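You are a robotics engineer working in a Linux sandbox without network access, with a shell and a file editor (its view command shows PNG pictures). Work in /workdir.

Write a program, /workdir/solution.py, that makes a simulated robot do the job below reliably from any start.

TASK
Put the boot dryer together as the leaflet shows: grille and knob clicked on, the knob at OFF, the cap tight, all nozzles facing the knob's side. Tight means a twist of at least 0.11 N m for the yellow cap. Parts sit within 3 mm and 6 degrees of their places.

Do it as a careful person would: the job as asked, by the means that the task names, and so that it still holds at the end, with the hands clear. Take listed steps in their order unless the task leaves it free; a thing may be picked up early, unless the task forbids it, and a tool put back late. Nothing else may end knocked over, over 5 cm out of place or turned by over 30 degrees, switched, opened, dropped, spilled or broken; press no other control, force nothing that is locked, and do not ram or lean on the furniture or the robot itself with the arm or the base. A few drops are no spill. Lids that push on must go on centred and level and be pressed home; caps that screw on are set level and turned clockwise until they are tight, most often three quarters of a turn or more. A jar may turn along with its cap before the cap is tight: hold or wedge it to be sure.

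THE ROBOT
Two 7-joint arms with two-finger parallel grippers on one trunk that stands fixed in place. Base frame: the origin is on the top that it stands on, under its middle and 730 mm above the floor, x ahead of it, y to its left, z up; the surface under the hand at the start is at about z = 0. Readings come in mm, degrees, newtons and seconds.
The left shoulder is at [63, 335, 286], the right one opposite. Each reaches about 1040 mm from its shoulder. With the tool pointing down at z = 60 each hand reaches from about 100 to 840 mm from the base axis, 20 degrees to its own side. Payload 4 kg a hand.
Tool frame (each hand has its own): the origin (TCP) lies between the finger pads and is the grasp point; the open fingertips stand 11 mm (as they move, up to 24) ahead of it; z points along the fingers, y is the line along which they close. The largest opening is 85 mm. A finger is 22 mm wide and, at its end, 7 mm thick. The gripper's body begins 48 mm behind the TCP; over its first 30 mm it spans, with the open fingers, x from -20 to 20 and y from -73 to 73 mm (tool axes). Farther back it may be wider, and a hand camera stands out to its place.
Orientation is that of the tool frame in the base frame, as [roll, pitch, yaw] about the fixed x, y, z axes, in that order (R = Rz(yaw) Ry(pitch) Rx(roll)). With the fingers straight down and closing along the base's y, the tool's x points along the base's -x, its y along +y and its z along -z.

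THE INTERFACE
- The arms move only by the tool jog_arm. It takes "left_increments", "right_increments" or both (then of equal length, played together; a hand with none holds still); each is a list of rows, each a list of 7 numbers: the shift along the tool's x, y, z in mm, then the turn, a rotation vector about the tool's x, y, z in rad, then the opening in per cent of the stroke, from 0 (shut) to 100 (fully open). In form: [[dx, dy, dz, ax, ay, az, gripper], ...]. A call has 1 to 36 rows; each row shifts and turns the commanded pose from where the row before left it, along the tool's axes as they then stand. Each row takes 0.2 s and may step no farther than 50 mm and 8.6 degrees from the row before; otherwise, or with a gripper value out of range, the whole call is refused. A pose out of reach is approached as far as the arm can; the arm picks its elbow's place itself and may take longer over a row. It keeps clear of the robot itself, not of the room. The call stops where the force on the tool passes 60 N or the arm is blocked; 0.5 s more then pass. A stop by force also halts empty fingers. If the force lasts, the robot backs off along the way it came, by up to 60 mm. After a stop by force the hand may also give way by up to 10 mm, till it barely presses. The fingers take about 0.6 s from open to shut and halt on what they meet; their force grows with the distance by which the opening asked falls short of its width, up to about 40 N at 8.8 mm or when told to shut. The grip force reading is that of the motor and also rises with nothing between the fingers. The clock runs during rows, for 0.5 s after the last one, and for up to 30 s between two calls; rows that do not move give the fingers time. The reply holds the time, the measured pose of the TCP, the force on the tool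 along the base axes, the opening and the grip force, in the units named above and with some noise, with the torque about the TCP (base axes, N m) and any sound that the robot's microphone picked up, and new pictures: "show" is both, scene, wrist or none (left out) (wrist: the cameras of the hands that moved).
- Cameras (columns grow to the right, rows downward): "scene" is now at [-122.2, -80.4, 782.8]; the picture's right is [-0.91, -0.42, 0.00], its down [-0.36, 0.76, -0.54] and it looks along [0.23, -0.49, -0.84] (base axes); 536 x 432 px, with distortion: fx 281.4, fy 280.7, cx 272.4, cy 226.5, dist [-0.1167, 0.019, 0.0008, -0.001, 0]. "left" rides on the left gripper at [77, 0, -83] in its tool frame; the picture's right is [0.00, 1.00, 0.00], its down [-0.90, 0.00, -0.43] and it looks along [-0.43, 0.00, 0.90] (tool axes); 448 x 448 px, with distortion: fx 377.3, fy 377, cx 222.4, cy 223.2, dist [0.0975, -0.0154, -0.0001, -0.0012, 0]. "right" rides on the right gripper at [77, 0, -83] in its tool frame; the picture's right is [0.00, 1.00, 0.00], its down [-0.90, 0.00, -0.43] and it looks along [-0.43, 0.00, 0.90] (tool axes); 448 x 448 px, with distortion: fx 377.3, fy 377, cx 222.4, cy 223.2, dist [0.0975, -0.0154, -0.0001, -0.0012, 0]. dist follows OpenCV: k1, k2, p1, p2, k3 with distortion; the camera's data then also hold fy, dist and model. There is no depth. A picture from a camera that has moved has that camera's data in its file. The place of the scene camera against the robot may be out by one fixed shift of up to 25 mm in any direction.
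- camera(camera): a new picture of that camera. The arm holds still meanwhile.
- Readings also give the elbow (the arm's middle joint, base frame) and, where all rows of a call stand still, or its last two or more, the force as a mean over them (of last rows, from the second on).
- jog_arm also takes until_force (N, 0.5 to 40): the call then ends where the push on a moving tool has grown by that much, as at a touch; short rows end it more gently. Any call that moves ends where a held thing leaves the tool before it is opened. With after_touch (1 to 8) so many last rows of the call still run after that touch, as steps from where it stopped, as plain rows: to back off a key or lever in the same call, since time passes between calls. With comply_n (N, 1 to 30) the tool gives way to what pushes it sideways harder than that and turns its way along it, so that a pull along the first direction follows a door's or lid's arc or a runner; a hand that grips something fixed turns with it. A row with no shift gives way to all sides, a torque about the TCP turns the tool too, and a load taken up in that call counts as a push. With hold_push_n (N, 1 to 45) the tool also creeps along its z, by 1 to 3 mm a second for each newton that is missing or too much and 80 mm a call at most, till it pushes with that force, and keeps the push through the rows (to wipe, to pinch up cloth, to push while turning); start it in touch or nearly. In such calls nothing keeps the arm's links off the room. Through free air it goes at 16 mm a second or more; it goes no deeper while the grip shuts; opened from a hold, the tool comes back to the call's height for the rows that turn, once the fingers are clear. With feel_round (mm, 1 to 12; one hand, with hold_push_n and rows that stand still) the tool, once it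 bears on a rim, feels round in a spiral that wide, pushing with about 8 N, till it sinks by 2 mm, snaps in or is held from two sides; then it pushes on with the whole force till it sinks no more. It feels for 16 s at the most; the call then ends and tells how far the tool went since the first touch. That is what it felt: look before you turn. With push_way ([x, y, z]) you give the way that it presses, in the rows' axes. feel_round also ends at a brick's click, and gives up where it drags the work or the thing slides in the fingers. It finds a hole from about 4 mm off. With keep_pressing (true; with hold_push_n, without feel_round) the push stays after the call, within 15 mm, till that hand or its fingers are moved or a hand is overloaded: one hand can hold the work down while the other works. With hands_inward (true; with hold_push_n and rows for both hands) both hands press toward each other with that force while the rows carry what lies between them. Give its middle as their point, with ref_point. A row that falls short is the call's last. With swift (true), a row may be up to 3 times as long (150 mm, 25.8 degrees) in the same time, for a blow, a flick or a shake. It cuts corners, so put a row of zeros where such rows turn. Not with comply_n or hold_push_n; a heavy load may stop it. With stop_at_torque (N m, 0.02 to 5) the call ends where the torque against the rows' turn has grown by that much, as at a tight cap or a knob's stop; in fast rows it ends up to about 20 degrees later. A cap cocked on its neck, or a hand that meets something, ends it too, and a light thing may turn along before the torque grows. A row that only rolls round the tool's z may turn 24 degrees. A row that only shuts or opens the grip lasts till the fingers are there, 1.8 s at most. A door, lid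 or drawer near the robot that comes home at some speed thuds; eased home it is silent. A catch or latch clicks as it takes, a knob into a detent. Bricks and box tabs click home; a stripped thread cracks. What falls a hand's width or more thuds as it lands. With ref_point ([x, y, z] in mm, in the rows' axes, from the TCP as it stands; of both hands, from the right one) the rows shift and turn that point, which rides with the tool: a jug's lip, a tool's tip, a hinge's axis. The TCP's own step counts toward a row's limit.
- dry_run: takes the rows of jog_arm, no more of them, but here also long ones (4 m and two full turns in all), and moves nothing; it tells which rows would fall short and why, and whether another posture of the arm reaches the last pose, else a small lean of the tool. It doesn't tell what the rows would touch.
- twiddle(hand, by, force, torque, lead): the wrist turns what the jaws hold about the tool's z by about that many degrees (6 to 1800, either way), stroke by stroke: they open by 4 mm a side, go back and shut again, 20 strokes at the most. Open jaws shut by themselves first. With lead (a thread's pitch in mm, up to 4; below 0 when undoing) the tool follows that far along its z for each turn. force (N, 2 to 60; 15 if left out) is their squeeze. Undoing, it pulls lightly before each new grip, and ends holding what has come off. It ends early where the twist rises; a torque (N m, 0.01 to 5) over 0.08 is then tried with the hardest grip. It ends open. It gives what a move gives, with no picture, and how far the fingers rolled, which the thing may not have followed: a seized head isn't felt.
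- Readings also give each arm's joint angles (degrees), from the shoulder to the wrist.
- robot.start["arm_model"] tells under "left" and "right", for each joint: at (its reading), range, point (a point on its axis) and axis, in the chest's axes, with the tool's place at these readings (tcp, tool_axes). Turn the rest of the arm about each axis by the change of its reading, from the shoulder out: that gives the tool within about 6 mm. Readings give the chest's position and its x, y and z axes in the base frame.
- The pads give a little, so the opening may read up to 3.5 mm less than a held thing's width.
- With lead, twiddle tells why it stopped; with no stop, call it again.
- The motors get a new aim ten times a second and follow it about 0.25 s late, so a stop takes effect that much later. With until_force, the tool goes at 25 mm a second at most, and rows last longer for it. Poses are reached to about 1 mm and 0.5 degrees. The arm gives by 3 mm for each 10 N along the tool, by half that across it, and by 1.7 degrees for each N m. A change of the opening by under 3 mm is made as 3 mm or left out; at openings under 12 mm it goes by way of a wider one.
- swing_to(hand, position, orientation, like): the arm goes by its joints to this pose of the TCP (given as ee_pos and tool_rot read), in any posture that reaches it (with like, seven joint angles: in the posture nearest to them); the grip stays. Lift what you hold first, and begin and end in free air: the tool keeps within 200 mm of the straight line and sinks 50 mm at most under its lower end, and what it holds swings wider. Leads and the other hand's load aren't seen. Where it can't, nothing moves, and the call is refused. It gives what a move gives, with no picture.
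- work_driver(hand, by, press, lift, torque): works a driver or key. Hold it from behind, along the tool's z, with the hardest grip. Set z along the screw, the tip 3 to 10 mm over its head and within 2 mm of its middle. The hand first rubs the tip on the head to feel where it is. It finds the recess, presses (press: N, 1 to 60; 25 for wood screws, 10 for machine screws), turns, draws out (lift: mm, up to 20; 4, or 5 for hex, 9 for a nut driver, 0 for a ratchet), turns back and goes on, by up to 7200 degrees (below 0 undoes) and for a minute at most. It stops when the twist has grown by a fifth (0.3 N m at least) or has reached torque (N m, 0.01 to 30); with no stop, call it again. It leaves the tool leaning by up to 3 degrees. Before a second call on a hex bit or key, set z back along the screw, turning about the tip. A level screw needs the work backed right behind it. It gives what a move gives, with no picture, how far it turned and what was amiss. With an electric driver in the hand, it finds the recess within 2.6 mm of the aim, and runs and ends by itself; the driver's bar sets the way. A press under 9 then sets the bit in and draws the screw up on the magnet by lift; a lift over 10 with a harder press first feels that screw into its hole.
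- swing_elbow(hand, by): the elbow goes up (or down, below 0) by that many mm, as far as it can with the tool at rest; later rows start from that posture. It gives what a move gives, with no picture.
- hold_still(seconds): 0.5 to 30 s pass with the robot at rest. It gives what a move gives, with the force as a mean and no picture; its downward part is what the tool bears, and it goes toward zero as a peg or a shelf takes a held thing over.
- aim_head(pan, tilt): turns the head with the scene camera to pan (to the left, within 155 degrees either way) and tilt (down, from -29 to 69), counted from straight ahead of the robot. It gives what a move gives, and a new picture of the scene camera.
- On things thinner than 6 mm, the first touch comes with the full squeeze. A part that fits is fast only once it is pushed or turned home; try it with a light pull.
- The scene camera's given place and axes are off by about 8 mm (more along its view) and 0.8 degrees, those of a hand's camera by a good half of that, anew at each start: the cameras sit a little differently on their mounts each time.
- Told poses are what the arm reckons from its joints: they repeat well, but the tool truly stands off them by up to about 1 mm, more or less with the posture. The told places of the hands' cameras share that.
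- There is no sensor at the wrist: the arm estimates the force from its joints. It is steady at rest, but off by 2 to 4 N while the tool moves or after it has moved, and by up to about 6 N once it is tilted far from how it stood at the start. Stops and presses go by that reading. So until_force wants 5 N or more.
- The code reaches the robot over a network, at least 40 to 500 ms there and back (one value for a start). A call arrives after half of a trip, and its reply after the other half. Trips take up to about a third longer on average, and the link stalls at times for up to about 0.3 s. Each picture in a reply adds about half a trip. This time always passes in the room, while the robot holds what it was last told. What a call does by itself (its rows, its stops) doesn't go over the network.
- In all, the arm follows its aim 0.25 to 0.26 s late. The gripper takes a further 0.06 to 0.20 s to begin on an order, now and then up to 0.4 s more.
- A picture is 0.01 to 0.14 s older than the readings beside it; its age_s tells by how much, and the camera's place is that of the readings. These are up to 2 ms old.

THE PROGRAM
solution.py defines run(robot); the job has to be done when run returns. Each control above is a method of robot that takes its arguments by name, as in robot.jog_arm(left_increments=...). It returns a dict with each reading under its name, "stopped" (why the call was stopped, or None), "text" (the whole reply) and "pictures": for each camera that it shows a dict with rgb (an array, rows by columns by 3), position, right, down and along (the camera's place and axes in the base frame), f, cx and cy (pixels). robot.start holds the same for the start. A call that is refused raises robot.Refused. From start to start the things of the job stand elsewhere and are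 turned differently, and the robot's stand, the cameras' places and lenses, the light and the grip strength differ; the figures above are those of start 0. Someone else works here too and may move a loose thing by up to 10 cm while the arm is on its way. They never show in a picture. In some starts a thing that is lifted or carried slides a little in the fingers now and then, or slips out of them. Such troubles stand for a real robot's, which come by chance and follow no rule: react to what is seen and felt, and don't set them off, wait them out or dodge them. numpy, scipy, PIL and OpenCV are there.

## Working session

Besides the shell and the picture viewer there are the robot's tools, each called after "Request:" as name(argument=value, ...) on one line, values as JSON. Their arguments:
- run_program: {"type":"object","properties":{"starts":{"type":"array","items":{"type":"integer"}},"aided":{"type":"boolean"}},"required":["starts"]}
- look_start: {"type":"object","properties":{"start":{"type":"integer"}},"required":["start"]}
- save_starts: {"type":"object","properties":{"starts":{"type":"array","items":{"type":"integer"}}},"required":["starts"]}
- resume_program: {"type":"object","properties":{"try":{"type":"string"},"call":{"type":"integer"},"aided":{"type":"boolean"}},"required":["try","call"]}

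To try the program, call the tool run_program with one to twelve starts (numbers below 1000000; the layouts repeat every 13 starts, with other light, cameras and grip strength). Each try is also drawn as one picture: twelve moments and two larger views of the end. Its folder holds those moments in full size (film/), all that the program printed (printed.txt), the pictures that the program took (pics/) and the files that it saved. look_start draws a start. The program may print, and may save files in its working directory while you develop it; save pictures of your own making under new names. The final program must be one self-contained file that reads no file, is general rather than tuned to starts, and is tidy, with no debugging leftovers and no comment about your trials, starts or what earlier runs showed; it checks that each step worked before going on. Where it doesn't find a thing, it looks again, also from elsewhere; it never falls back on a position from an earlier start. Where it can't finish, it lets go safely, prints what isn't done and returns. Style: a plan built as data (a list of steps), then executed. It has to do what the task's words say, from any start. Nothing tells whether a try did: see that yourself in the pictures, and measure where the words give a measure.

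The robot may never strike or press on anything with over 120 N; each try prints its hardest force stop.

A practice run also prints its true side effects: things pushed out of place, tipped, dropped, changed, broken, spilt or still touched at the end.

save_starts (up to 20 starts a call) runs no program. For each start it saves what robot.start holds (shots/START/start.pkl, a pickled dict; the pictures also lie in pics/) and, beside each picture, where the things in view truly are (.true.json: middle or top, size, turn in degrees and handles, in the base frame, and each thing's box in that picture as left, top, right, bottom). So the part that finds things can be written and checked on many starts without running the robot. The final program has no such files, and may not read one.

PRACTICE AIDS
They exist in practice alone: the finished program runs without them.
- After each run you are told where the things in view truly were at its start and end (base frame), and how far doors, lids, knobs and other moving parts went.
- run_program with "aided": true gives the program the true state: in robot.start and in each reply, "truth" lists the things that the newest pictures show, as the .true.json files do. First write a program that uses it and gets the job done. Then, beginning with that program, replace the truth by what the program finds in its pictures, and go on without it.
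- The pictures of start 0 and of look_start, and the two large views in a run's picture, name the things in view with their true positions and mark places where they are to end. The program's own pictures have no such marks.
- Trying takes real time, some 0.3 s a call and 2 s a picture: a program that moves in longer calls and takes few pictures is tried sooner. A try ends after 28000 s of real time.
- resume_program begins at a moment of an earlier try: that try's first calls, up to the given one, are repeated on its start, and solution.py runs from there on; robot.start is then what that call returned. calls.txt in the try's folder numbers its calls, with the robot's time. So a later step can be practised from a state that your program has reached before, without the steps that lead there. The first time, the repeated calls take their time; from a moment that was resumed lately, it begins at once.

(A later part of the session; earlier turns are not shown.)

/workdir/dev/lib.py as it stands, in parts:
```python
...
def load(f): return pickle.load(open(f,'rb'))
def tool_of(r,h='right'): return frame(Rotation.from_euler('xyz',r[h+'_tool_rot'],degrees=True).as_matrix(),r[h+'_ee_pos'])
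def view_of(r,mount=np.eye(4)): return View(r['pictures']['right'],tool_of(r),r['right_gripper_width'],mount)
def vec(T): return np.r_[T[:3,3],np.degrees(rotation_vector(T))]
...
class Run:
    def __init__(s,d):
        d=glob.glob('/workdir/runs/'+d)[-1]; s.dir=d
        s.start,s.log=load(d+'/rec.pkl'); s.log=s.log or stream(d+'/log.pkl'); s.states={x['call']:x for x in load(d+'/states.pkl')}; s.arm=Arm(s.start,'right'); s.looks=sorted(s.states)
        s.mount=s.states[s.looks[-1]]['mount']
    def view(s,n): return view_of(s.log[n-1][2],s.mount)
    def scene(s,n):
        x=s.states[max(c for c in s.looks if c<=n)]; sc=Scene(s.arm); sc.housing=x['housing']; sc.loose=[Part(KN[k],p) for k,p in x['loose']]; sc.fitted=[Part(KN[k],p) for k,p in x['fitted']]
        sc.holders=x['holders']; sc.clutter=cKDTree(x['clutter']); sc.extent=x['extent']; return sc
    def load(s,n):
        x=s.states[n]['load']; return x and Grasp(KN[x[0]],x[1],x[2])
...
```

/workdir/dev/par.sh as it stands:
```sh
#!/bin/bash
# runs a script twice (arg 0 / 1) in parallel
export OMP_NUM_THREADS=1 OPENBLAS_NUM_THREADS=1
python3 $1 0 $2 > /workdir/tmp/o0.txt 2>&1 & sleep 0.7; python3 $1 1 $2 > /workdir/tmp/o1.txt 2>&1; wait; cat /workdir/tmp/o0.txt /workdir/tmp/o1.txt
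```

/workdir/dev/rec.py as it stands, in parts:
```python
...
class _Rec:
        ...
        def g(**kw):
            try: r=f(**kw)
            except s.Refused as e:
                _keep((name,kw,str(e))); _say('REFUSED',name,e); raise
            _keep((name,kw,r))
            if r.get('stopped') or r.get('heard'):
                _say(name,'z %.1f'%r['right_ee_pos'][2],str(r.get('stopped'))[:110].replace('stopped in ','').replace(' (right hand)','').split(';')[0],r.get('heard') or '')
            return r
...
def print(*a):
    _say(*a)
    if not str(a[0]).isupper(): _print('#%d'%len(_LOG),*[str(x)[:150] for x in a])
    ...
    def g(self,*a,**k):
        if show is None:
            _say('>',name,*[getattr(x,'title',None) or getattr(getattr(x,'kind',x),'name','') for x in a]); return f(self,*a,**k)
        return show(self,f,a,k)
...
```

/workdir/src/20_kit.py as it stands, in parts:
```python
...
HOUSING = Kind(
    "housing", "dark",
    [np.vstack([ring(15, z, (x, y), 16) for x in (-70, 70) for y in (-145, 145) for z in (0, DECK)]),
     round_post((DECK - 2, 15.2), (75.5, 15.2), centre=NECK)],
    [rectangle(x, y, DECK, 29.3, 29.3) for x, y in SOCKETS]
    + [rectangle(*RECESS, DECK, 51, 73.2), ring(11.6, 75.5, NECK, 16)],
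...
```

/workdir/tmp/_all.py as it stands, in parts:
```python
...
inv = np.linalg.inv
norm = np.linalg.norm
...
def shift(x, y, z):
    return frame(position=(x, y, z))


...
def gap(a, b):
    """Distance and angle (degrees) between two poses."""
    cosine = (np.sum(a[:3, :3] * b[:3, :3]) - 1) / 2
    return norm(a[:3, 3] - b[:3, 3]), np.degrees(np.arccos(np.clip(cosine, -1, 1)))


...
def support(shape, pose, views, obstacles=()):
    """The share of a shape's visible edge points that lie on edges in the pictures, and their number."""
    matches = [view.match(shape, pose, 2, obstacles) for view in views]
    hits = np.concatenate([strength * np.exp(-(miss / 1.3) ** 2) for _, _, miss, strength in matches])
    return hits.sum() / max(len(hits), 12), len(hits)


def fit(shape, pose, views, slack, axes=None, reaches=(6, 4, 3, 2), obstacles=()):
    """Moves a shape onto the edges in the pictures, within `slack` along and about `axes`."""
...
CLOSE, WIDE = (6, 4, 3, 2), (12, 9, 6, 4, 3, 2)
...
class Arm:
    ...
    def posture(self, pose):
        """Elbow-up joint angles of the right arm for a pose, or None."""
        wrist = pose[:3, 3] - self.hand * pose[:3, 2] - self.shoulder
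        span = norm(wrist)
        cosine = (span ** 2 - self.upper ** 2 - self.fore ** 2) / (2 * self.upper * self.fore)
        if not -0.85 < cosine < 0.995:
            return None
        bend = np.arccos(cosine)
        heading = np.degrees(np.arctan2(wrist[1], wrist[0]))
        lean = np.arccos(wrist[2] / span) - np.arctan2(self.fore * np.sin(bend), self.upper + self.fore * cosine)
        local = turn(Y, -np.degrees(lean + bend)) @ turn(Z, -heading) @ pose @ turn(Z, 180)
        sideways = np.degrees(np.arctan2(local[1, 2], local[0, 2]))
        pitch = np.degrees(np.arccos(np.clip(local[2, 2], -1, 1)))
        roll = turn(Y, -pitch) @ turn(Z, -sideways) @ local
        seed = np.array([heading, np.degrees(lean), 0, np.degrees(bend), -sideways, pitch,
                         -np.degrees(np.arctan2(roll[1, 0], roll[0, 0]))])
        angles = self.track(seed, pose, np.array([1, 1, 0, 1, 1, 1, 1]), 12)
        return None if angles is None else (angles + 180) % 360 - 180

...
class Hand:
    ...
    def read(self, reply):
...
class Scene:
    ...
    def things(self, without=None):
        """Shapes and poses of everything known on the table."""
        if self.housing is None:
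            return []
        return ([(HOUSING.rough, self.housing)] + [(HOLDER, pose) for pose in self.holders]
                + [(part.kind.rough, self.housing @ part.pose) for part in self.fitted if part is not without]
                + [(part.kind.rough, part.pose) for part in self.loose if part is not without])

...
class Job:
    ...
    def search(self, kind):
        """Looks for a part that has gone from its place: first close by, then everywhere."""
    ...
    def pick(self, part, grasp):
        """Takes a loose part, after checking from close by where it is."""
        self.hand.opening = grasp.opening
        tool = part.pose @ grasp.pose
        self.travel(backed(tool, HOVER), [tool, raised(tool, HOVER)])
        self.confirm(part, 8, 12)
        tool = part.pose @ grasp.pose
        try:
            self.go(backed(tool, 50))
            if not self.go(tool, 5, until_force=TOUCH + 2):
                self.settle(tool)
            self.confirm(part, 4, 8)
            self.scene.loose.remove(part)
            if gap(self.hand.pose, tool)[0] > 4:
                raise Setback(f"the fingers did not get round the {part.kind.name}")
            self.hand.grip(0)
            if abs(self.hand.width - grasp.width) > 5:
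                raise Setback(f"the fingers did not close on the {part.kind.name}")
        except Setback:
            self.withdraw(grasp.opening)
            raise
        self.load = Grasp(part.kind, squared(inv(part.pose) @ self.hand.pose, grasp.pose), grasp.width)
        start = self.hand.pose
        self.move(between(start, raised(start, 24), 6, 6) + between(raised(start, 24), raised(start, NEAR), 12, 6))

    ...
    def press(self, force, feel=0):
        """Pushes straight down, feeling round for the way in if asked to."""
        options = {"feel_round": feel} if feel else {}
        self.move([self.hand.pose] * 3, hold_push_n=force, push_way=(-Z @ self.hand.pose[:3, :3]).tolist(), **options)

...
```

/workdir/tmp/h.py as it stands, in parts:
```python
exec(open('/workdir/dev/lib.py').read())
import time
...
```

Request:
run_program(starts=[6,7,8,9,10,12])

```text
start 6: the program ran to its end; ended at 1055 s after 526 calls; force stops 0; side effects: none; picture: runs/024_start6/film.png
truly, at the start (base frame, mm): fan housing middle [196.0, -613.0, 38.0], turned 95.0 degrees; air duct middle [186.0, -1009.0, 51.0], turned 90.0 degrees; air duct middle [106.0, -1009.0, 51.0], turned 90.0 degrees; air duct middle [185.0, -937.0, 51.0], turned 90.0 degrees; air duct middle [105.0, -937.0, 51.0], turned 90.0 degrees; air duct middle [185.0, -865.0, 51.0], turned 90.0 degrees; air duct middle [105.0, -865.0, 51.0], turned 90.0 degrees; orange boot nozzle middle [194.0, -341.0, 56.0], turned 65.0 degrees; blue shoe nozzle middle [202.0, -269.0, 59.0], turned 65.0 degrees; orange boot nozzle middle [252.0, -218.0, 56.0], turned 65.0 degrees; blue shoe nozzle middle [260.0, -147.0, 59.0], turned 65.0 degrees; white filter middle [306.0, -884.0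, 8.0], turned 103.0 degrees; green scent capsule middle [373.0, -353.0, 21.0], turned 66.0 degrees; blue grille middle [402.0, -759.0, 12.0], turned 91.0 degrees; yellow cap middle [359.0, -244.0, 13.0], turned 118.0 degrees; timer knob middle [396.0, -168.0, 9.0], turned 125.0 degrees
truly, at the end (base frame, mm): fan housing middle [197.0, -613.0, 38.0], turned 95.0 degrees; air duct middle [163.0, -742.0, 160.0], turned 94.0 degrees; air duct middle [142.0, -492.0, 160.0], turned 95.0 degrees; air duct middle [155.0, -661.0, 90.0], turned 95.0 degrees; air duct middle [162.0, -741.0, 90.0], turned 94.0 degrees; air duct middle [148.0, -572.0, 90.0], turned 95.0 degrees; air duct middle [142.0, -492.0, 90.0], turned 95.0 degrees; orange boot nozzle middle [65.0, -591.0, 17.0], turned 75.0 degrees; blue shoe nozzle middle [155.0, -661.0, 168.0], turned 95.0 degrees; orange boot nozzle middle [185.0, -740.0, 235.0], turned 94.0 degrees; blue shoe nozzle middle [148.0, -572.0, 168.0], turned 95.0 degrees; blue grille middle [242.0, -700.0, 71.0], turned 95.0 degrees; yellow cap middle [233.0, -595.0, 78.0], turned 52.0 degrees; timer knob middle [226.0, -505.0, 75.0], turned 94.0 degrees; red side board middle [390.0, 70.0, 43.0], turned 90.0 degrees; leaflet middle [-82.0, -766.0, 133.0], turned 100.0 degrees
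#26 test: housing belief off by 39
#41 Trying again to lay the filter in the recess: the housing was not where it had been seen.
#173 test drop at [ 404. -216.   80.]
#173 Trying again to set the knob on the shaft: the knob slipped out of the fingers.
#408 test: housing belief off by 99
#442 Trying again to plug a boot nozzle onto column 1: the boot nozzle is not in its place.
#489 Trying again to plug a boot nozzle onto column 1: the housing was not where it had been seen.
#524 Could not plug a boot nozzle onto column 4: the boot nozzle lies where it can't be gripped.
#524 Not done: plug a boot nozzle onto column 4
cpu 113 MB 256

start 7: the program ran to its end; ended at 688 s after 309 calls; force stops 0; side effects: none; picture: runs/024_start7/film.png
truly, at the start (base frame, mm): fan housing middle [233.0, -481.0, 38.0], turned 85.0 degrees; air duct middle [285.0, -844.0, 51.0], turned 102.0 degrees; air duct middle [206.0, -861.0, 51.0], turned 102.0 degrees; air duct middle [270.0, -774.0, 51.0], turned 102.0 degrees; air duct middle [192.0, -790.0, 51.0], turned 102.0 degrees; air duct middle [255.0, -703.0, 51.0], turned 102.0 degrees; air duct middle [177.0, -720.0, 51.0], turned 102.0 degrees; orange boot nozzle middle [199.0, -245.0, 56.0], turned 93.0 degrees; blue shoe nozzle middle [172.0, -178.0, 59.0], turned 93.0 degrees; orange boot nozzle middle [192.0, -109.0, 56.0], turned 93.0 degrees; blue shoe nozzle middle [166.0, -42.0, 59.0], turned 93.0 degrees; white filter middle [406.0, -878.0, 8.0], turned 89.0 degrees; green scent capsule middle [381.0, -350.0, 21.0], turned 106.0 degrees; blue grille middle [375.0, -747.0, 12.0], turned 90.0 degrees; yellow cap middle [336.0, -252.0, 13.0], turned 123.0 degrees; timer knob middle [274.0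, -31.0, 9.0], turned 163.0 degrees
truly, at the end (base frame, mm): fan housing middle [234.0, -481.0, 38.0], turned 85.0 degrees; air duct middle [285.0, -844.0, 51.0], turned 102.0 degrees; air duct middle [206.0, -861.0, 51.0], turned 102.0 degrees; air duct middle [270.0, -774.0, 51.0], turned 102.0 degrees; air duct middle [192.0, -790.0, 51.0], turned 102.0 degrees; air duct middle [199.0, -353.0, 90.0], turned 175.0 degrees; air duct middle [255.0, -703.0, 51.0], turned 102.0 degrees; orange boot nozzle middle [199.0, -245.0, 56.0], turned 93.0 degrees; blue shoe nozzle middle [172.0, -178.0, 59.0], turned 93.0 degrees; orange boot nozzle middle [192.0, -109.0, 56.0], turned 93.0 degrees; blue shoe nozzle middle [166.0, -42.0, 59.0], turned 93.0 degrees; blue grille middle [265.0, -573.0, 71.0], turned 86.0 degrees; yellow cap middle [273.0, -469.0, 78.0], turned 87.0 degrees; timer knob middle [280.0, -379.0, 75.0], turned 85.0 degrees; red side board middle [390.0, 170.0, 43.0], turned 90.0 degrees; duct holder middle [231.0, -782.0, 13.0], turned 102.0 degrees
#39 test drop at [ 392. -840.  152.]
#39 Trying again to lay the filter in the recess: the filter slipped out of the fingers.
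#140 test drop at [ 277. -465.  148.]
#140 Trying again to set the cap on the neck: the cap slipped out of the fingers.
#273 test: housing belief off by 90
#285 Trying again to plug a duct onto column 3: no clear path was found.
#286 Trying again to plug a duct onto column 3: no clear path was found.
#287 Trying again to plug a duct onto column 3: no clear path was found.
#288 Trying again to plug a duct onto column 3: no clear path was found.
#289 Trying again to plug a duct onto column 3: no clear path was found.
#290 Trying again to plug a duct onto column 3: no clear path was found.
#291 Trying again to plug a duct onto column 3: no clear path was found.
#292 Trying again to plug a duct onto column 3: no clear path was found.
#292 Could not plug a duct onto column 3: it did not work after several attempts.
#292 Not done: plug a duct onto column 3; plug a duct onto column 2; plug a duct onto column 1; plug a shoe nozzle onto column 2; plug a shoe nozzle onto column 3; p
cpu 63 MB 186

start 8: the program ran to its end; ended at 1090 s after 563 calls; force stops 1, the hardest at 60 N; side effects: none; picture: runs/024_start8/film.png
truly, at the start (base frame, mm): fan housing middle [252.0, -486.0, 38.0], turned 92.0 degrees; air duct middle [281.0, -881.0, 51.0], turned 101.0 degrees; air duct middle [202.0, -897.0, 51.0], turned 101.0 degrees; air duct middle [266.0, -811.0, 51.0], turned 101.0 degrees; air duct middle [188.0, -827.0, 51.0], turned 101.0 degrees; air duct middle [252.0, -740.0, 51.0], turned 101.0 degrees; air duct middle [174.0, -756.0, 51.0], turned 101.0 degrees; orange boot nozzle middle [243.0, -204.0, 56.0], turned 102.0 degrees; blue shoe nozzle middle [205.0, -143.0, 59.0], turned 102.0 degrees; orange boot nozzle middle [213.0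, -71.0, 56.0], turned 102.0 degrees; blue shoe nozzle middle [176.0, -10.0, 59.0], turned 102.0 degrees; white filter middle [400.0, -874.0, 8.0], turned 93.0 degrees; green scent capsule middle [418.0, -243.0, 21.0], turned 83.0 degrees; blue grille middle [393.0, -713.0, 12.0], turned 88.0 degrees; yellow cap middle [329.0, -144.0, 13.0], turned 77.0 degrees; timer knob middle [361.0, -56.0, 9.0], turned 142.0 degrees
truly, at the end (base frame, mm): fan housing middle [252.0, -486.0, 38.0], turned 92.0 degrees; air duct middle [203.0, -362.0, 160.0], turned 91.0 degrees; air duct middle [211.0, -612.0, 160.0], turned 92.0 degrees; air duct middle [209.0, -532.0, 90.0], turned 92.0 degrees; air duct middle [212.0, -612.0, 90.0], turned 92.0 degrees; air duct middle [203.0, -362.0, 90.0], turned -179.0 degrees; air duct middle [206.0, -442.0, 90.0], turned -178.0 degrees; orange boot nozzle middle [234.0, -612.0, 235.0], turned 92.0 degrees; blue shoe nozzle middle [208.0, -532.0, 168.0], turned 92.0 degrees; orange boot nozzle middle [226.0, -362.0, 235.0], turned 91.0 degrees; blue shoe nozzle middle [206.0, -443.0, 168.0], turned 92.0 degrees; blue grille middle [293.0, -574.0, 71.0], turned 92.0 degrees; yellow cap middle [290.0, -469.0, 78.0], turned 20.0 degrees; timer knob middle [287.0, -379.0, 75.0], turned 91.0 degrees; red side board middle [390.0, 170.0, 43.0], turned 90.0 degrees; red side board middle [336.0, 170.0, 43.0], turned 90.0 degrees
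#145 test: housing belief off by 74
#163 Trying again to set the knob on the shaft: the arm fell short of a pose.
#196 Trying again to set the knob on the shaft: the arm fell short of a pose.
#203 Trying again to set the knob on the shaft: stopped in row 2 (right hand): the force on the tool passed its limit at 60 N (the readings are from after 
#244 test drop at [ 311. -346.  137.]
#244 Trying again to set the knob on the shaft: the knob slipped out of the fingers.
#562 The boot dryer is put together.
cpu 64 MB 187

start 9: the program ran to its end; ended at 896 s after 428 calls; force stops 0; side effects: none; picture: runs/024_start9/film.png
truly, at the start (base frame, mm): fan housing middle [180.0, -581.0, 38.0], turned 96.0 degrees; air duct middle [219.0, -983.0, 51.0], turned 92.0 degrees; air duct middle [139.0, -985.0, 51.0], turned 92.0 degrees; air duct middle [217.0, -911.0, 51.0], turned 92.0 degrees; air duct middle [137.0, -913.0, 51.0], turned 92.0 degrees; air duct middle [214.0, -839.0, 51.0], turned 92.0 degrees; air duct middle [134.0, -841.0, 51.0], turned 92.0 degrees; orange boot nozzle middle [254.0, -353.0, 56.0], turned 106.0 degrees; blue shoe nozzle middle [214.0, -294.0, 59.0], turned 106.0 degrees; orange boot nozzle middle [217.0, -222.0, 56.0], turned 106.0 degrees; blue shoe nozzle middle [176.0, -163.0, 59.0], turned 106.0 degrees; white filter middle [355.0, -931.0, 8.0], turned 76.0 degrees; green scent capsule middle [379.0, -345.0, 21.0], turned 109.0 degrees; blue grille middle [380.0, -712.0, 12.0], turned 59.0 degrees; yellow cap middle [402.0, -232.0, 13.0], turned 106.0 degrees; timer knob middle [387.0, -149.0, 9.0], turned 161.0 degrees
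truly, at the end (base frame, mm): fan housing middle [180.0, -582.0, 38.0], turned 97.0 degrees; air duct middle [149.0, -712.0, 160.0], turned 97.0 degrees; air duct middle [122.0, -463.0, 160.0], turned 6.0 degrees; air duct middle [150.0, -711.0, 90.0], turned 97.0 degrees; air duct middle [141.0, -632.0, 90.0], turned 97.0 degrees; air duct middle [131.0, -543.0, 90.0], turned 96.0 degrees; air duct middle [121.0, -463.0, 90.0], turned 96.0 degrees; orange boot nozzle middle [172.0, -709.0, 235.0], turned 97.0 degrees; blue shoe nozzle middle [141.0, -632.0, 168.0], turned 97.0 degrees; orange boot nozzle middle [144.0, -461.0, 235.0], turned 97.0 degrees; blue shoe nozzle middle [131.0, -542.0, 168.0], turned 96.0 degrees; blue grille middle [228.0, -667.0, 71.0], turned 97.0 degrees; yellow cap middle [216.0, -563.0, 78.0], turned 38.0 degrees; timer knob middle [206.0, -474.0, 75.0], turned 97.0 degrees; red side board middle [390.0, 70.0, 43.0], turned 90.0 degrees; red side board middle [336.0, 70.0, 43.0], turned 90.0 degrees
#426 The boot dryer is put together.
cpu 49 MB 181

start 10: the program ran to its end; ended at 486 s after 204 calls; force stops 0; side effects: none; picture: runs/024_start10/film.png
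truly, at the start (base frame, mm): fan housing middle [208.0, -573.0, 38.0], turned 104.0 degrees; air duct middle [241.0, -1000.0, 51.0], turned 79.0 degrees; air duct middle [162.0, -986.0, 51.0], turned 79.0 degrees; air duct middle [254.0, -930.0, 51.0], turned 79.0 degrees; air duct middle [176.0, -915.0, 51.0], turned 79.0 degrees; air duct middle [267.0, -859.0, 51.0], turned 79.0 degrees; air duct middle [189.0, -844.0, 51.0], turned 79.0 degrees; orange boot nozzle middle [279.0, -326.0, 56.0], turned 97.0 degrees; blue shoe nozzle middle [249.0, -261.0, 59.0], turned 97.0 degrees; orange boot nozzle middle [264.0, -191.0, 56.0], turned 97.0 degrees; blue shoe nozzle middle [233.0, -126.0, 59.0], turned 97.0 degrees; white filter middle [389.0, -988.0, 8.0], turned 85.0 degrees; green scent capsule middle [413.0, -427.0, 21.0], turned 126.0 degrees; yellow cap middle [381.0, -321.0, 13.0], turned 72.0 degrees; timer knob middle [345.0, -124.0, 9.0], turned 144.0 degrees; red side board middle [390.0, 70.0, 43.0], turned 90.0 degrees
truly, at the end (base frame, mm): fan housing middle [203.0, -575.0, 38.0], turned 104.0 degrees; air duct middle [241.0, -1000.0, 51.0], turned 79.0 degrees; air duct middle [162.0, -986.0, 51.0], turned 79.0 degrees; air duct middle [254.0, -930.0, 51.0], turned 79.0 degrees; air duct middle [176.0, -915.0, 51.0], turned 79.0 degrees; air duct middle [267.0, -859.0, 51.0], turned 79.0 degrees; air duct middle [189.0, -844.0, 51.0], turned 79.0 degrees; orange boot nozzle middle [279.0, -326.0, 56.0], turned 97.0 degrees; blue shoe nozzle middle [249.0, -261.0, 59.0], turned 97.0 degrees; orange boot nozzle middle [264.0, -191.0, 56.0], turned 97.0 degrees; blue shoe nozzle middle [233.0, -126.0, 59.0], turned 97.0 degrees; yellow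 cap middle [237.0, -551.0, 84.0], turned 22.0 degrees; timer knob middle [345.0, -124.0, 9.0], turned 144.0 degrees; nozzle holder middle [245.0, -228.0, 13.0], turned 97.0 degrees; red side board middle [336.0, 70.0, 43.0], turned 90.0 degrees; red side board middle [390.0, 70.0, 43.0], turned 90.0 degrees
#76 test: housing belief off by 77
#91 Trying again to put the capsule in the neck: the housing was not where it had been seen.
#133 test drop at [ 377. -364.   85.]
#133 Trying again to set the cap on the neck: the cap slipped out of the fingers.
#171 Trying again to set the cap on the neck: the cap is not in its place.
#203 Could not set the cap on the neck: no cap was found.
#203 Not done: set the cap on the neck; screw the cap tight; set the knob on the shaft; click the knob on; turn the knob to OFF; plug a duct onto column 4; plug a du
cpu 59 MB 199

start 12: the program ran to its end; ended at 961 s after 502 calls; force stops 0; side effects: none; picture: runs/024_start12/film.png
truly, at the start (base frame, mm): fan housing middle [193.0, -609.0, 38.0], turned 97.0 degrees; air duct middle [208.0, -991.0, 51.0], turned 93.0 degrees; air duct middle [128.0, -996.0, 51.0], turned 93.0 degrees; air duct middle [204.0, -919.0, 51.0], turned 93.0 degrees; air duct middle [124.0, -924.0, 51.0], turned 93.0 degrees; air duct middle [200.0, -848.0, 51.0], turned 93.0 degrees; air duct middle [120.0, -852.0, 51.0], turned 93.0 degrees; orange boot nozzle middle [274.0, -363.0, 56.0], turned 93.0 degrees; blue shoe nozzle middle [247.0, -296.0, 59.0], turned 93.0 degrees; orange boot nozzle middle [267.0, -227.0, 56.0], turned 93.0 degrees; blue shoe nozzle middle [241.0, -160.0, 59.0], turned 93.0 degrees; white filter middle [398.0, -865.0, 8.0], turned 93.0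 degrees; green scent capsule middle [388.0, -441.0, 21.0], turned 105.0 degrees; blue grille middle [387.0, -755.0, 12.0], turned 96.0 degrees; yellow cap middle [356.0, -258.0, 13.0], turned 123.0 degrees; timer knob middle [375.0, -140.0, 9.0], turned 156.0 degrees
truly, at the end (base frame, mm): fan housing middle [193.0, -609.0, 38.0], turned 97.0 degrees; air duct middle [164.0, -739.0, 160.0], turned 97.0 degrees; air duct middle [132.0, -491.0, 160.0], turned 97.0 degrees; air duct middle [155.0, -659.0, 90.0], turned 97.0 degrees; air duct middle [164.0, -739.0, 90.0], turned 97.0 degrees; air duct middle [142.0, -570.0, 90.0], turned 97.0 degrees; air duct middle [133.0, -491.0, 90.0], turned 97.0 degrees; orange boot nozzle middle [187.0, -737.0, 235.0], turned 97.0 degrees; blue shoe nozzle middle [154.0, -659.0, 168.0], turned 98.0 degrees; orange boot nozzle middle [155.0, -489.0, 235.0], turned 97.0 degrees; blue shoe nozzle middle [142.0, -570.0, 168.0], turned 97.0 degrees; blue grille middle [242.0, -693.0, 71.0], turned 98.0 degrees; yellow cap middle [229.0, -589.0, 78.0], turned 56.0 degrees; timer knob middle [217.0, -500.0, 75.0], turned 97.0 degrees; red side board middle [390.0, 70.0, 43.0], turned 90.0 degrees; red side board middle [336.0, 70.0, 43.0], turned 90.0 degrees
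#26 test: housing belief off by 98
#39 Trying again to lay the filter in the recess: the housing was not where it had been seen.
#172 test drop at [ 378. -141.  111.]
#172 Trying again to set the knob on the shaft: the knob slipped out of the fingers.
#330 test: housing belief off by 81
#345 Trying again to plug a shoe nozzle onto column 3: the housing was not where it had been seen.
#380 test: housing belief off by 81
#394 Trying again to plug a duct onto column 4: the housing was not where it had been seen.
#501 The boot dryer is put together.
cpu 72 MB 188
```

```bash
cd /workdir; awk -F'[# ]' '$2>=133 && $2<=190' runs/024_start10/notes.txt | cut -c1-150; echo; awk -F'[# ]' '$2>=150 && $2<=170' runs/024_start8/notes.txt | cut -c1-150; echo;  awk -F'[# ]' '$2>=415 && $2<=442' runs/024_start6/notes.txt | cut -c1-150
```

```text
#133 t=310 test drop at [ 377. -364.   85.]
#133 t=310 Trying again to set the cap on the neck: the cap slipped out of the fingers.
#133 t=310 > search cap
#134 t=312 > look_around 
#140 t=328    found cap [350.3, -339.2, -0.4, 0.0, 0.0, 0.0] 0.88
#140 t=328 > pick cap cap
#142 t=334    locate True 0.90 [350.6, -339.0, 0.3, 0.0, 0.0, 0.0] d [0.8 0. ]
#148 t=343    locate True 0.70 [351.9, -339.3, 0.9, 0.0, 0.0, 0.0] d [1.4 0. ]
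#150 t=346 > put  
#155 t=355    load cap 0.38->0.79 [-1.5, 1.4, -0.9, 1.1, 0.8, 0.0]
#155 t=355    housing [-0.2, 0.0, 0.1, 0.0, 0.0, -0.0]
#159 t=360    load cap 0.75->0.83 [0.4, -0.4, 0.4, 0.2, -0.1, -0.0]
#159 t=360    housing [0.3, 0.2, 0.1, 0.0, 0.0, 0.0]
#161 t=364 jog_arm z 99.3 row 8: the force on the tool changed by as much as was asked 
#165 t=386 SEATED cap 0.94 [-3.9 -1.6  1.7] 0.9
#165 t=386 > look_around 
#171 t=402 SEATED cap 0.84 [-4.6 -1.4  0.1] 0.8
#171 t=402 Trying again to set the cap on the neck: the cap is not in its place.
#171 t=402 > search cap
#172 t=403 > look_around 
#178 t=421 > survey   
#188 t=442 > unwind 

#153 t=355    locate True 0.66 [361.5, -55.5, 1.0, 0.0, -0.0, 52.0] d [0.7 0. ]
#155 t=358 > put  
#160 t=367    load knob 0.44->0.80 [-0.1, 0.1, 0.8, 0.7, 1.2, 0.0]
#160 t=367    housing [-0.2, -3.7, -0.3, 0.0, -0.0, 3.1]
#163 t=371 Trying again to set the knob on the shaft: the arm fell short of a pose.
#163 t=371 > put  
#166 t=375    load knob 0.08->0.81 [0.2, -0.2, 9.6, 13.9, 24.0, -0.0]
#166 t=375    housing [-0.3, -0.2, -0.2, 0.0, -0.0, 0.3]
#166 t=375 > set_aside 
#169 t=389 jog_arm z 23.2 row 2: the force on the tool changed by as much as was asked 

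#416 t=800    locate True 0.52 [171.4, -330.7, 3.5, 0.0, -0.0, -25.9] d [3.  0.7]
#418 t=804 > put  
#421 t=811    load boot nozzle 0.28->0.76 [-0.9, -1.2, -1.0, -0.5, 0.1, 0.5]
#421 t=811    housing [-7.7, -2.9, 0.0, 0.0, 0.0, 1.0]
#425 t=815    load boot nozzle 0.68->0.76 [0.0, 0.1, 0.2, 0.1, -0.1, 0.1]
#425 t=815    housing [2.1, 1.9, -0.0, 0.0, -0.0, -0.1]
#429 t=819    load boot nozzle 0.60->0.77 [0.1, 0.1, -0.3, -0.0, 0.1, -0.1]
#429 t=819    housing [0.5, 0.0, -0.0, -0.0, -0.0, -0.0]
#434 t=827 jog_arm z 266.3 None thud
#436 t=830 SEATED boot nozzle 0.06 [ 0.8  0.3 -0.1] 0.5
#436 t=830 > look_around 
#442 t=844 SEATED boot nozzle 0.06 [-0.5 -0.9  2.7] 1.0
#442 t=844 Trying again to plug a boot nozzle onto column 1: the boot nozzle is not in its place.
#442 t=844 > search boot nozzle
```

```bash
cd /workdir && cat > tmp/s.py <<'EOF'
exec(open('/workdir/dev/lib.py').read())
import re,collections
rows=collections.defaultdict(list); seat=collections.defaultdict(list); txt=collections.Counter()
for d in sorted(glob.glob('/workdir/runs/02[0234]_start*')):
    if not os.path.exists(d+'/states.pkl'): continue
    R=Run(os.path.basename(d))
    for l in open(d+'/notes.txt'):
        m=re.search(r'SEATED (.*?) ([\d.]+) \[(.*)\] ([\d.]+)',l)
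        if m and float(m[2])>.45: seat[m[1]].append(np.array(m[3].split(),float))
    for i,(name,kw,r) in enumerate(R.log):
        if name=='jog_arm' and kw.get('until_force')==6 and isinstance(r,dict):
            n=max(c for c in R.looks if c<=i+1); L=R.load(n)
            if not L or r['right_gripper_width']<5: continue
            z=(tool_of(r)@inv(L.pose))[2,3]
            if z<35: continue
            nm,k2,r2=R.log[i+1]; pressed='hold_push_n' in k2
            rows[L.kind.name].append((z,bool(r['stopped']),(tool_of(r2)@inv(L.pose))[2,3] if pressed else np.nan,r2['time']-r['time'] if pressed else np.nan,norm(tool_of(r2)[:2,3]-tool_of(r)[:2,3]) if pressed else np.nan))
            if pressed: txt[(L.kind.name,re.sub(r'[-\d.]+','N',str(r2['stopped']))[:130],r2.get('heard'))]+=1
    del R
for k,v in rows.items():
    v=np.array(v); z=v[:,0]%70 if k=='duct' else v[:,0]
    print(k,len(v),'no touch',int((v[:,1]==0).sum()),'touch z',np.percentile(z,[0,5,50,95,100]),'pressed',int(np.isfinite(v[:,2]).sum()))
    p=v[np.isfinite(v[:,2])]
    if len(p): print('    after',np.percentile(p[:,2],[0,50,100]),'time',np.percentile(p[:,3],[0,50,100]),'sideways',np.percentile(p[:,4],[0,50,90,100]))
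for k,v in seat.items(): v=np.array(v); print(k,len(v),'seated dist',np.percentile(norm(v,axis=1),[50,90,97,100]))
for k,v in txt.items(): print(v,k)
EOF
python3 tmp/s.py
```

```text
filter 27 no touch 0 touch z [54.81 56.39 58.6  60.   60.23] pressed 0
grille 25 no touch 0 touch z [60.58 60.84 61.72 66.41 67.17] pressed 25
    after [58.51 59.94 61.78] time [ 3.1  8.4 15.5] sideways [0.1  0.72 1.34 1.71]
capsule 25 no touch 0 touch z [46.55 46.94 49.11 51.05 68.31] pressed 1
    after [49.36 49.36 49.36] time [18.9 18.9 18.9] sideways [0.28 0.28 0.28 0.28]
cap 25 no touch 0 touch z [70.64 70.9  75.2  77.18 77.34] pressed 25
    after [70.63 71.48 72.59] time [ 5.5  7.5 17.6] sideways [0.   1.2  2.29 4.78]
knob 50 no touch 0 touch z [66.44 66.83 77.27 78.03 78.26] pressed 50
    after [62.59 77.25 78.17] time [ 4.6 17.1 17.5] sideways [0.2  3.   3.87 4.23]
duct 139 no touch 0 touch z [44.04 44.64 45.18 69.23 69.59] pressed 32
    after [68.75 69.13 69.55] time [17.  17.2 17.5] sideways [0.58 2.05 2.98 3.3 ]
shoe nozzle 35 no touch 7 touch z [112.41 112.65 113.52 114.97 115.21] pressed 0
boot nozzle 36 no touch 1 touch z [180.85 183.99 185.49 204.3  204.85] pressed 5
    after [183.55 185.38 201.34] time [ 6.2 17.2 20.5] sideways [1.21 2.2  2.62 2.83]
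filter 27 seated dist [1.9  2.3  2.36 2.46]
grille 25 seated dist [1.22 1.68 2.02 2.66]
capsule 25 seated dist [0.75 1.19 1.48 1.55]
cap 50 seated dist [1.39 2.83 3.82 4.81]
knob 23 seated dist [1.94 2.61 3.47 3.94]
duct 107 seated dist [1.24 1.83 2.   2.41]
shoe nozzle 39 seated dist [1.99 3.49 3.84 4.89]
boot nozzle 33 seated dist [1.75 2.81 3.04 3.48]
25 ('grille', 'stopped in row N (right hand): it sank and bears again, or is held from two sides; the commanded pose is now the measured one', 'snap')
21 ('cap', 'stopped in row N (right hand): it sank and bears again, or is held from two sides; the commanded pose is now the measured one', None)
20 ('knob', 'stopped in row N (right hand): it sank and bears again, or is held from two sides; the commanded pose is now the measured one', 'snap')
2 ('boot nozzle', 'None', None)
3 ('boot nozzle', 'stopped in row N (right hand): it sank and bears again, or is held from two sides; the commanded pose is now the measured one', None)
30 ('knob', 'None', None)
4 ('cap', 'None', None)
1 ('capsule', 'None', None)
32 ('duct', 'None', None)
```

```bash
cd /workdir && cat > tmp/s2.py <<'EOF'
exec(open('/workdir/dev/lib.py').read())
import re,collections
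a=int(sys.argv[1]); good=[]; rng=np.random.default_rng(a); bad=[]
for d in sorted(glob.glob('/workdir/runs/02[024]_start*'))[a::2]:
    if not os.path.exists(d+'/states.pkl'): continue
    R=Run(os.path.basename(d)); off=False
    for l in open(d+'/notes.txt'):
        if 'housing belief off' in l: off=True
        if '> survey' in l: off=False
        if '   housing [' in l and not off:
            n=int(l.split()[0][1:]); S=R.scene(n); L=R.load(n); v=R.view(n)
            seat=v.tool; H=S.housing
            for moved in (0,1):
                if moved:
                    t=rng.uniform(0,6.28); r=rng.uniform(10,100); S.housing=shift(r*np.cos(t),r*np.sin(t),0)@H
                ob=S.things()[1:]+([(L.kind.rough,v.tool@inv(L.pose))] if L else [])
                pose=fit(HOUSING.shape,S.housing,[v],(2,2,.2,0,0,.7),shift(*seat[:3,3]),WIDE,ob); s,c=support(HOUSING.shape,pose,[v],ob)
                if moved:
                    if gap(pose,H)[0]>5: bad.append((s,c))
                else: good.append((s,c,L.kind.name if L else '-',os.path.basename(d),n))
    del R
good.sort(); print(len(good),[(round(s,2),c,k,d[4:],n) for s,c,k,d,n in good[:8]]); print('fewest',sorted((c,round(s,2),k) for s,c,k,d,n in good)[:8]); print(np.percentile([g[0] for g in good],[1,5,25,50]))
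bad=np.array(bad); print('moved',len(bad),[(t,np.mean((bad[:,0]<t)&(bad[:,1]>30)).round(3)) for t in (.4,.45,.5,.55,.6)],(bad[:,1]<=30).mean())
EOF
timeout 570 dev/par.sh tmp/s2.py; grep -h -B3 "boot nozzle" runs/02[0234]_start*/notes.txt | grep -c XXX; grep -l "z 2[5-9][0-9].* it sank" runs/02*/notes.txt
```

```text
304 [(np.float64(0.61), 109, 'filter', 'start4', 65), (np.float64(0.61), 68, 'cap', 'start10', 159), (np.float64(0.61), 80, 'knob', 'start8', 272), (np.float64(0.62), 108, 'grille', 'start10', 68), (np.float64(0.62), 129, 'grille', 'start4', 83), (np.float64(0.65), 86, 'knob', 'start37', 161), (np.float64(0.65), 87, 'grille', 'start37', 65), (np.float64(0.65), 102, 'filter', 'start32', 45)]
fewest [(15, np.float64(0.99), 'boot nozzle'), (16, np.float64(0.99), 'boot nozzle'), (18, np.float64(0.99), 'boot nozzle'), (20, np.float64(0.99), 'boot nozzle'), (20, np.float64(0.99), 'boot nozzle'), (21, np.float64(0.99), 'boot nozzle'), (21, np.float64(0.99), 'boot nozzle'), (22, np.float64(0.99), 'boot nozzle')]
[0.62 0.68 0.84 0.91]
moved 301 [(0.4, np.float64(0.797)), (0.45, np.float64(0.827)), (0.5, np.float64(0.854)), (0.55, np.float64(0.867)), (0.6, np.float64(0.887))] 0.10299003322259136
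339 [(np.float64(0.52), 102, 'filter', 'start12', 61), (np.float64(0.6), 101, 'filter', 'start7', 67), (np.float64(0.61), 102, 'filter', 'start31', 43), (np.float64(0.61), 111, 'grille', 'start3', 90), (np.float64(0.63), 98, 'filter', 'start5', 47), (np.float64(0.63), 186, 'filter', 'start7', 63), (np.float64(0.64), 178, 'filter', 'start27', 39), (np.float64(0.64), 116, 'grille', 'start7', 93)]
fewest [(18, np.float64(0.99), 'boot nozzle'), (20, np.float64(0.99), 'boot nozzle'), (21, np.float64(0.99), 'boot nozzle'), (25, np.float64(0.99), 'boot nozzle'), (25, np.float64(1.0), 'shoe nozzle'), (26, np.float64(0.99), 'boot nozzle'), (26, np.float64(0.99), 'boot nozzle'), (26, np.float64(0.99), 'boot nozzle')]
[0.62 0.67 0.79 0.87]
moved 339 [(0.4, np.float64(0.814)), (0.45, np.float64(0.844)), (0.5, np.float64(0.882)), (0.55, np.float64(0.909)), (0.6, np.float64(0.917))] 0.05604719764011799
0
runs/020_start36/notes.txt
runs/023_start11/notes.txt
runs/024_start8/notes.txt
```

```bash
cd /workdir && sed -e 's/^for k,v in rows.items():/for k in ("cap","knob","grille"): print(k,[tuple(np.round(np.array(x)[[0,2,3,4]],1).tolist()) for x in sorted(rows[k]) if x[2]<75])\nfor k,v in []:/' -e '/^for k,v in seat/d' -e '/^for k,v in txt/d' tmp/s.py > tmp/s3.py && python3 tmp/s3.py
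```

```text
cap [(70.6, 70.6, 7.6, 0.1), (70.9, 70.7, 17.3, 1.0), (71.0, 71.1, 6.6, 0.0), (71.0, 71.1, 7.3, 0.2), (71.4, 71.3, 6.6, 0.0), (71.4, 71.5, 17.4, 4.8), (71.5, 71.5, 6.7, 0.0), (71.6, 71.6, 6.6, 0.0), (71.6, 71.3, 17.3, 2.0), (71.7, 71.7, 5.8, 0.1), (72.1, 72.1, 6.4, 0.1), (72.3, 72.3, 5.5, 0.7), (75.2, 70.7, 6.7, 1.7), (75.5, 71.4, 6.0, 1.4), (75.7, 71.0, 7.5, 1.3), (75.8, 71.5, 7.8, 2.2), (75.8, 71.4, 9.0, 2.2), (75.9, 71.6, 17.0, 2.1), (75.9, 71.6, 17.6, 3.3), (76.0, 71.8, 7.4, 1.9), (76.0, 71.3, 7.5, 0.7), (76.5, 71.6, 7.6, 0.6), (76.8, 71.4, 8.1, 1.2), (77.3, 72.6, 7.5, 2.2), (77.3, 72.4, 7.5, 2.3)]
knob [(66.4, 64.1, 6.8, 1.1), (66.8, 64.5, 9.4, 0.6), (66.8, 65.1, 7.0, 1.1), (66.8, 65.2, 10.1, 1.6), (66.9, 65.2, 6.9, 0.2), (67.0, 65.6, 7.0, 1.1), (67.1, 66.7, 17.5, 1.4), (67.2, 65.9, 8.1, 1.2), (67.3, 66.0, 8.6, 1.3), (67.4, 65.7, 7.7, 0.9), (67.4, 65.1, 6.9, 0.9), (67.6, 65.6, 7.6, 1.9), (67.6, 65.7, 6.2, 1.3), (67.8, 66.1, 9.3, 0.7), (67.9, 66.4, 8.6, 0.7), (68.1, 64.8, 17.2, 3.0), (71.0, 66.0, 6.5, 1.4), (71.8, 65.7, 6.9, 0.6), (74.8, 65.7, 6.7, 1.1), (76.7, 66.2, 4.6, 1.7), (77.4, 62.6, 5.6, 2.7), (78.3, 67.4, 7.0, 4.0)]
grille [(60.6, 59.5, 8.0, 1.4), (60.8, 59.2, 8.0, 1.0), (61.0, 59.6, 12.6, 0.2), (61.1, 59.7, 15.5, 0.6), (61.1, 59.9, 10.3, 0.7), (61.1, 59.8, 9.6, 1.3), (61.2, 59.8, 8.5, 0.4), (61.3, 60.0, 11.8, 0.2), (61.3, 60.0, 10.9, 1.1), (61.4, 60.1, 9.4, 0.6), (61.5, 60.0, 11.3, 0.1), (61.7, 60.2, 8.5, 0.4), (61.7, 60.3, 8.4, 0.4), (62.7, 61.4, 9.9, 1.7), (64.4, 59.3, 7.4, 0.7), (64.6, 58.5, 3.2, 1.0), (65.3, 59.9, 9.8, 0.4), (65.5, 59.7, 3.4, 0.9), (65.7, 59.7, 3.1, 0.6), (65.8, 59.9, 4.5, 1.4), (66.0, 60.1, 3.5, 0.9), (66.1, 59.9, 4.1, 0.9), (66.1, 60.2, 5.3, 0.8), (66.5, 60.8, 4.6, 0.2), (67.2, 61.8, 4.5, 0.7)]
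```

```bash
cd /workdir && for f in runs/0{18,19,20,22,23,24}_start*/notes.txt; do n=$(awk '/carry_out set the knob/,/carry_out turn the knob/' $f | grep -c snap); m=$(grep -c "carry_out turn the knob" $f); [ $m = 1 ] && [ $n != 1 ] && echo $f $n; done; for f in runs/023_start{8,9}/notes.txt; do echo $f; awk '/carry_out click the knob/,/carry_out turn the knob/' $f | cut -c1-140; done;  for f in runs/023_start{7,9}/notes.txt; do echo $f; awk '/carry_out click the grille/,/carry_out put the caps/' $f | cut -c1-140; done
```

```text
runs/020_start37/notes.txt 0
runs/023_start8/notes.txt 0
runs/023_start8/notes.txt
#229 t=563 > carry_out click the knob on
#231 t=571 jog_arm z 106.9 row 17: the force on the tool changed by as much as was asked 
#234 t=575 jog_arm z 106.8 row 3: the force on the tool changed by as much as was asked 
#235 t=576 > carry_out turn the knob to OFF
runs/023_start9/notes.txt
#198 t=628 > carry_out click the knob on
#198 t=628 > unwind 
#202 t=641 jog_arm z 109.0 row 17: the force on the tool changed by as much as was asked 
#205 t=645 jog_arm z 109.0 row 4: the force on the tool changed by as much as was asked 
#206 t=646 > carry_out turn the knob to OFF
runs/023_start7/notes.txt
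#98 t=234 > carry_out click the grille on
#103 t=245 jog_arm z 105.7 row 3: the force on the tool changed by as much as was asked 
#104 t=246 > carry_out put the capsule in the neck
runs/023_start9/notes.txt
#75 t=212 > carry_out click the grille on
#77 t=219 jog_arm z 106.0 row 17: the force on the tool changed by as much as was asked 
#80 t=224 jog_arm z 106.0 row 4: the force on the tool changed by as much as was asked 
#81 t=225 > carry_out put the capsule in the neck
```

```bash
cd /workdir && awk '/carry_out set the knob/,/carry_out plug/' runs/020_start37/notes.txt | cut -c1-160; ls runs/020_start37; cat > tmp/k.py <<'EOF'
exec(open('/workdir/dev/lib.py').read())
R=Run('020_start37')
for i in range(163,180):
    n,k,r=R.log[i]; print(i+1,n,{a:b for a,b in k.items() if 'incre' not in a},r['right_ee_pos'],r['right_ft_force'],r.get('heard'))
print(R.log[166][2]['text'][:900])
EOF
python3 tmp/k.py | cut -c1-900
```

```text
#140 t=327 > carry_out set the knob on the shaft
#140 t=327 > pick knob knob
#140 t=327 > unwind 
#144 t=346    locate True 0.87 [339.8, -49.5, 0.1, 0.0, 0.0, 50.7] d [0.5 0.2]
#150 t=355    locate True 0.76 [340.1, -49.7, 0.5, 0.0, 0.0, 50.7] d [0.6 0. ]
#152 t=360 > put  
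#157 t=370    load knob 0.59->0.75 [-0.5, -0.1, -0.4, 1.0, 1.0, 0.0]
#157 t=370    housing [0.5, -0.0, 0.1, -0.0, 0.0, 0.0]
#161 t=376    load knob 0.59->0.86 [0.7, 0.2, 0.4, 0.2, -0.2, -0.0]
#161 t=376    housing [-0.0, 0.5, -0.1, -0.0, -0.0, 0.1]
#165 t=382 jog_arm z 99.2 row 10: the force on the tool changed by as much as was asked 
#169 t=405 SEATED knob 0.91 [ 0.2 -1.3  1.8] 0.8
#169 t=405 > carry_out click the knob on
#171 t=413 jog_arm z 110.0 row 17: the force on the tool changed by as much as was asked 
#174 t=417 jog_arm z 109.7 row 4: the force on the tool changed by as much as was asked 
#175 t=419 > carry_out turn the knob to OFF
#176 t=420    housing [-1.3, -0.6, -0.2, 0.0, -0.0, 0.2]
#176 t=420 KNOB 0.3
#176 t=420 > carry_out plug a duct onto column 4
calls.txt
film
film.png
notes.txt
pics
printed.txt
rec.pkl
solution.py
states.pkl
164 jog_arm {} [246.7, -376.2, 113.8] [-0.2, -1.2, 1.4] None
165 jog_arm {'until_force': 6} [247.1, -376.9, 99.2] [0.8, -2.0, 3.5] None
166 jog_arm {'hold_push_n': 30, 'push_way': [0.15298583628403806, 1.249000902703301e-16, 0.9882283814465528], 'feel_round': 3} [246.3, -378.0, 98.8] [8.9, 4.3, 8.0] None
167 jog_arm {} [246.4, -377.8, 99.1] [0.0, -0.6, 0.7] None
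168 jog_arm {} [251.4, -387.9, 185.5] [1.6, -0.2, 0.5] None
169 jog_arm {'show': 'wrist'} [251.4, -388.1, 185.0] [1.6, -0.1, 0.8] None
170 jog_arm {} [249.2, -374.3, 136.8] [-0.3, 0.3, 1.1] None
171 jog_arm {'until_force': 6} [249.0, -374.3, 110.0] [1.4, 0.0, 2.5] None
172 jog_arm {'hold_push_n': 35, 'push_way': [0.17364817766693033, -0.0017188129062887963, 0.9848062530646053]} [250.1, -374.4, 108.6] [-1.5, 1.1, 31.7] None
173 jog_arm {} [250.1, -374.6, 108.7] [0.4, 1.4, 16.0] None
174 jog_arm {'until_force': 6} [250.9, -374.5, 109.7] [0.5, -0.3, 4.5] None
175 jog_arm {} [249.7, -374.3, 168.5] [0.1, 0.4, -0.8] None
176 jog_arm {'show': 'wrist'} [249.8, -374.1, 168.4] [0.1, 0.6, -0.8] None
177 jog_arm {} [391.6, -407.1, 340.4] [-1.4, 0.2, -0.1] None
178 swing_to {'hand': 'right', 'position': [214.32268128469627, -633.110502420888, 340.0], 'orientation': [180.0, 0.0, -89.4704999932635], 'like': [-63.245093561177185, 4.175171594418657, 0.0, 96.07075914354635, -0.0012351597875408515, 79.75371961045408, -26.223978382829785]} [214.0, -632.8, 339.6] [2.4, -0.1, 0.0] None
179 jog_arm {} [193.9, -767.4, 168.5] [-0.9, 0.4, -1.8] None
180 jog_arm {'show': 'wrist'} [193.9, -767.3, 168.5] [-1.1, 0.5, -2.1] None
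time: 401.8
left_ee_pos: [471.2, 298.9, 381.1]
left_tool_rot: [-179.8, 0.1, 180.0]
left_ft_force: [-1.6, -0.1, 0.4]
left_mean force: [-1.59, -0.17, 0.42]
left_wrist_torque: [0.08, -0.21, -0.02]
left_gripper_width: 85.3
left_grip_force: 0.1
left_joint angles: [-2.8, 13.8, -9.1, 77.1, 2.0, 89.2, 173.8]
left_elbow: [159.0, 340.1, 695.0]
right_ee_pos: [246.4, -377.8, 99.1]
right_tool_rot: [-179.3, 8.6, -42.4]
right_ft_force: [0.0, -0.6, 0.7]
right_mean force: [0.14, -0.58, 0.92]
right_wrist_torque: [0.12, -0.13, 0.06]
right_gripper_width: 48.3
right_grip_force: 0.1
right_joint angles: [-6.8, 14.6, 16.8, 142.1, -14.2, 32.6, -6.5]
right_elbow: [166.9, -348.1, 692.0]
right joints allow a turn about the tool's z of: [260.0, -310.0]
chest position: [0.1, -0.1, 285.7]
chest axes: [[1.0, 0.0, 0.0], [0.0, 1.0, 0.0], [0.0, 0.0, 1.0]]
head pan, tilt: [-39.3, 53.5]
```

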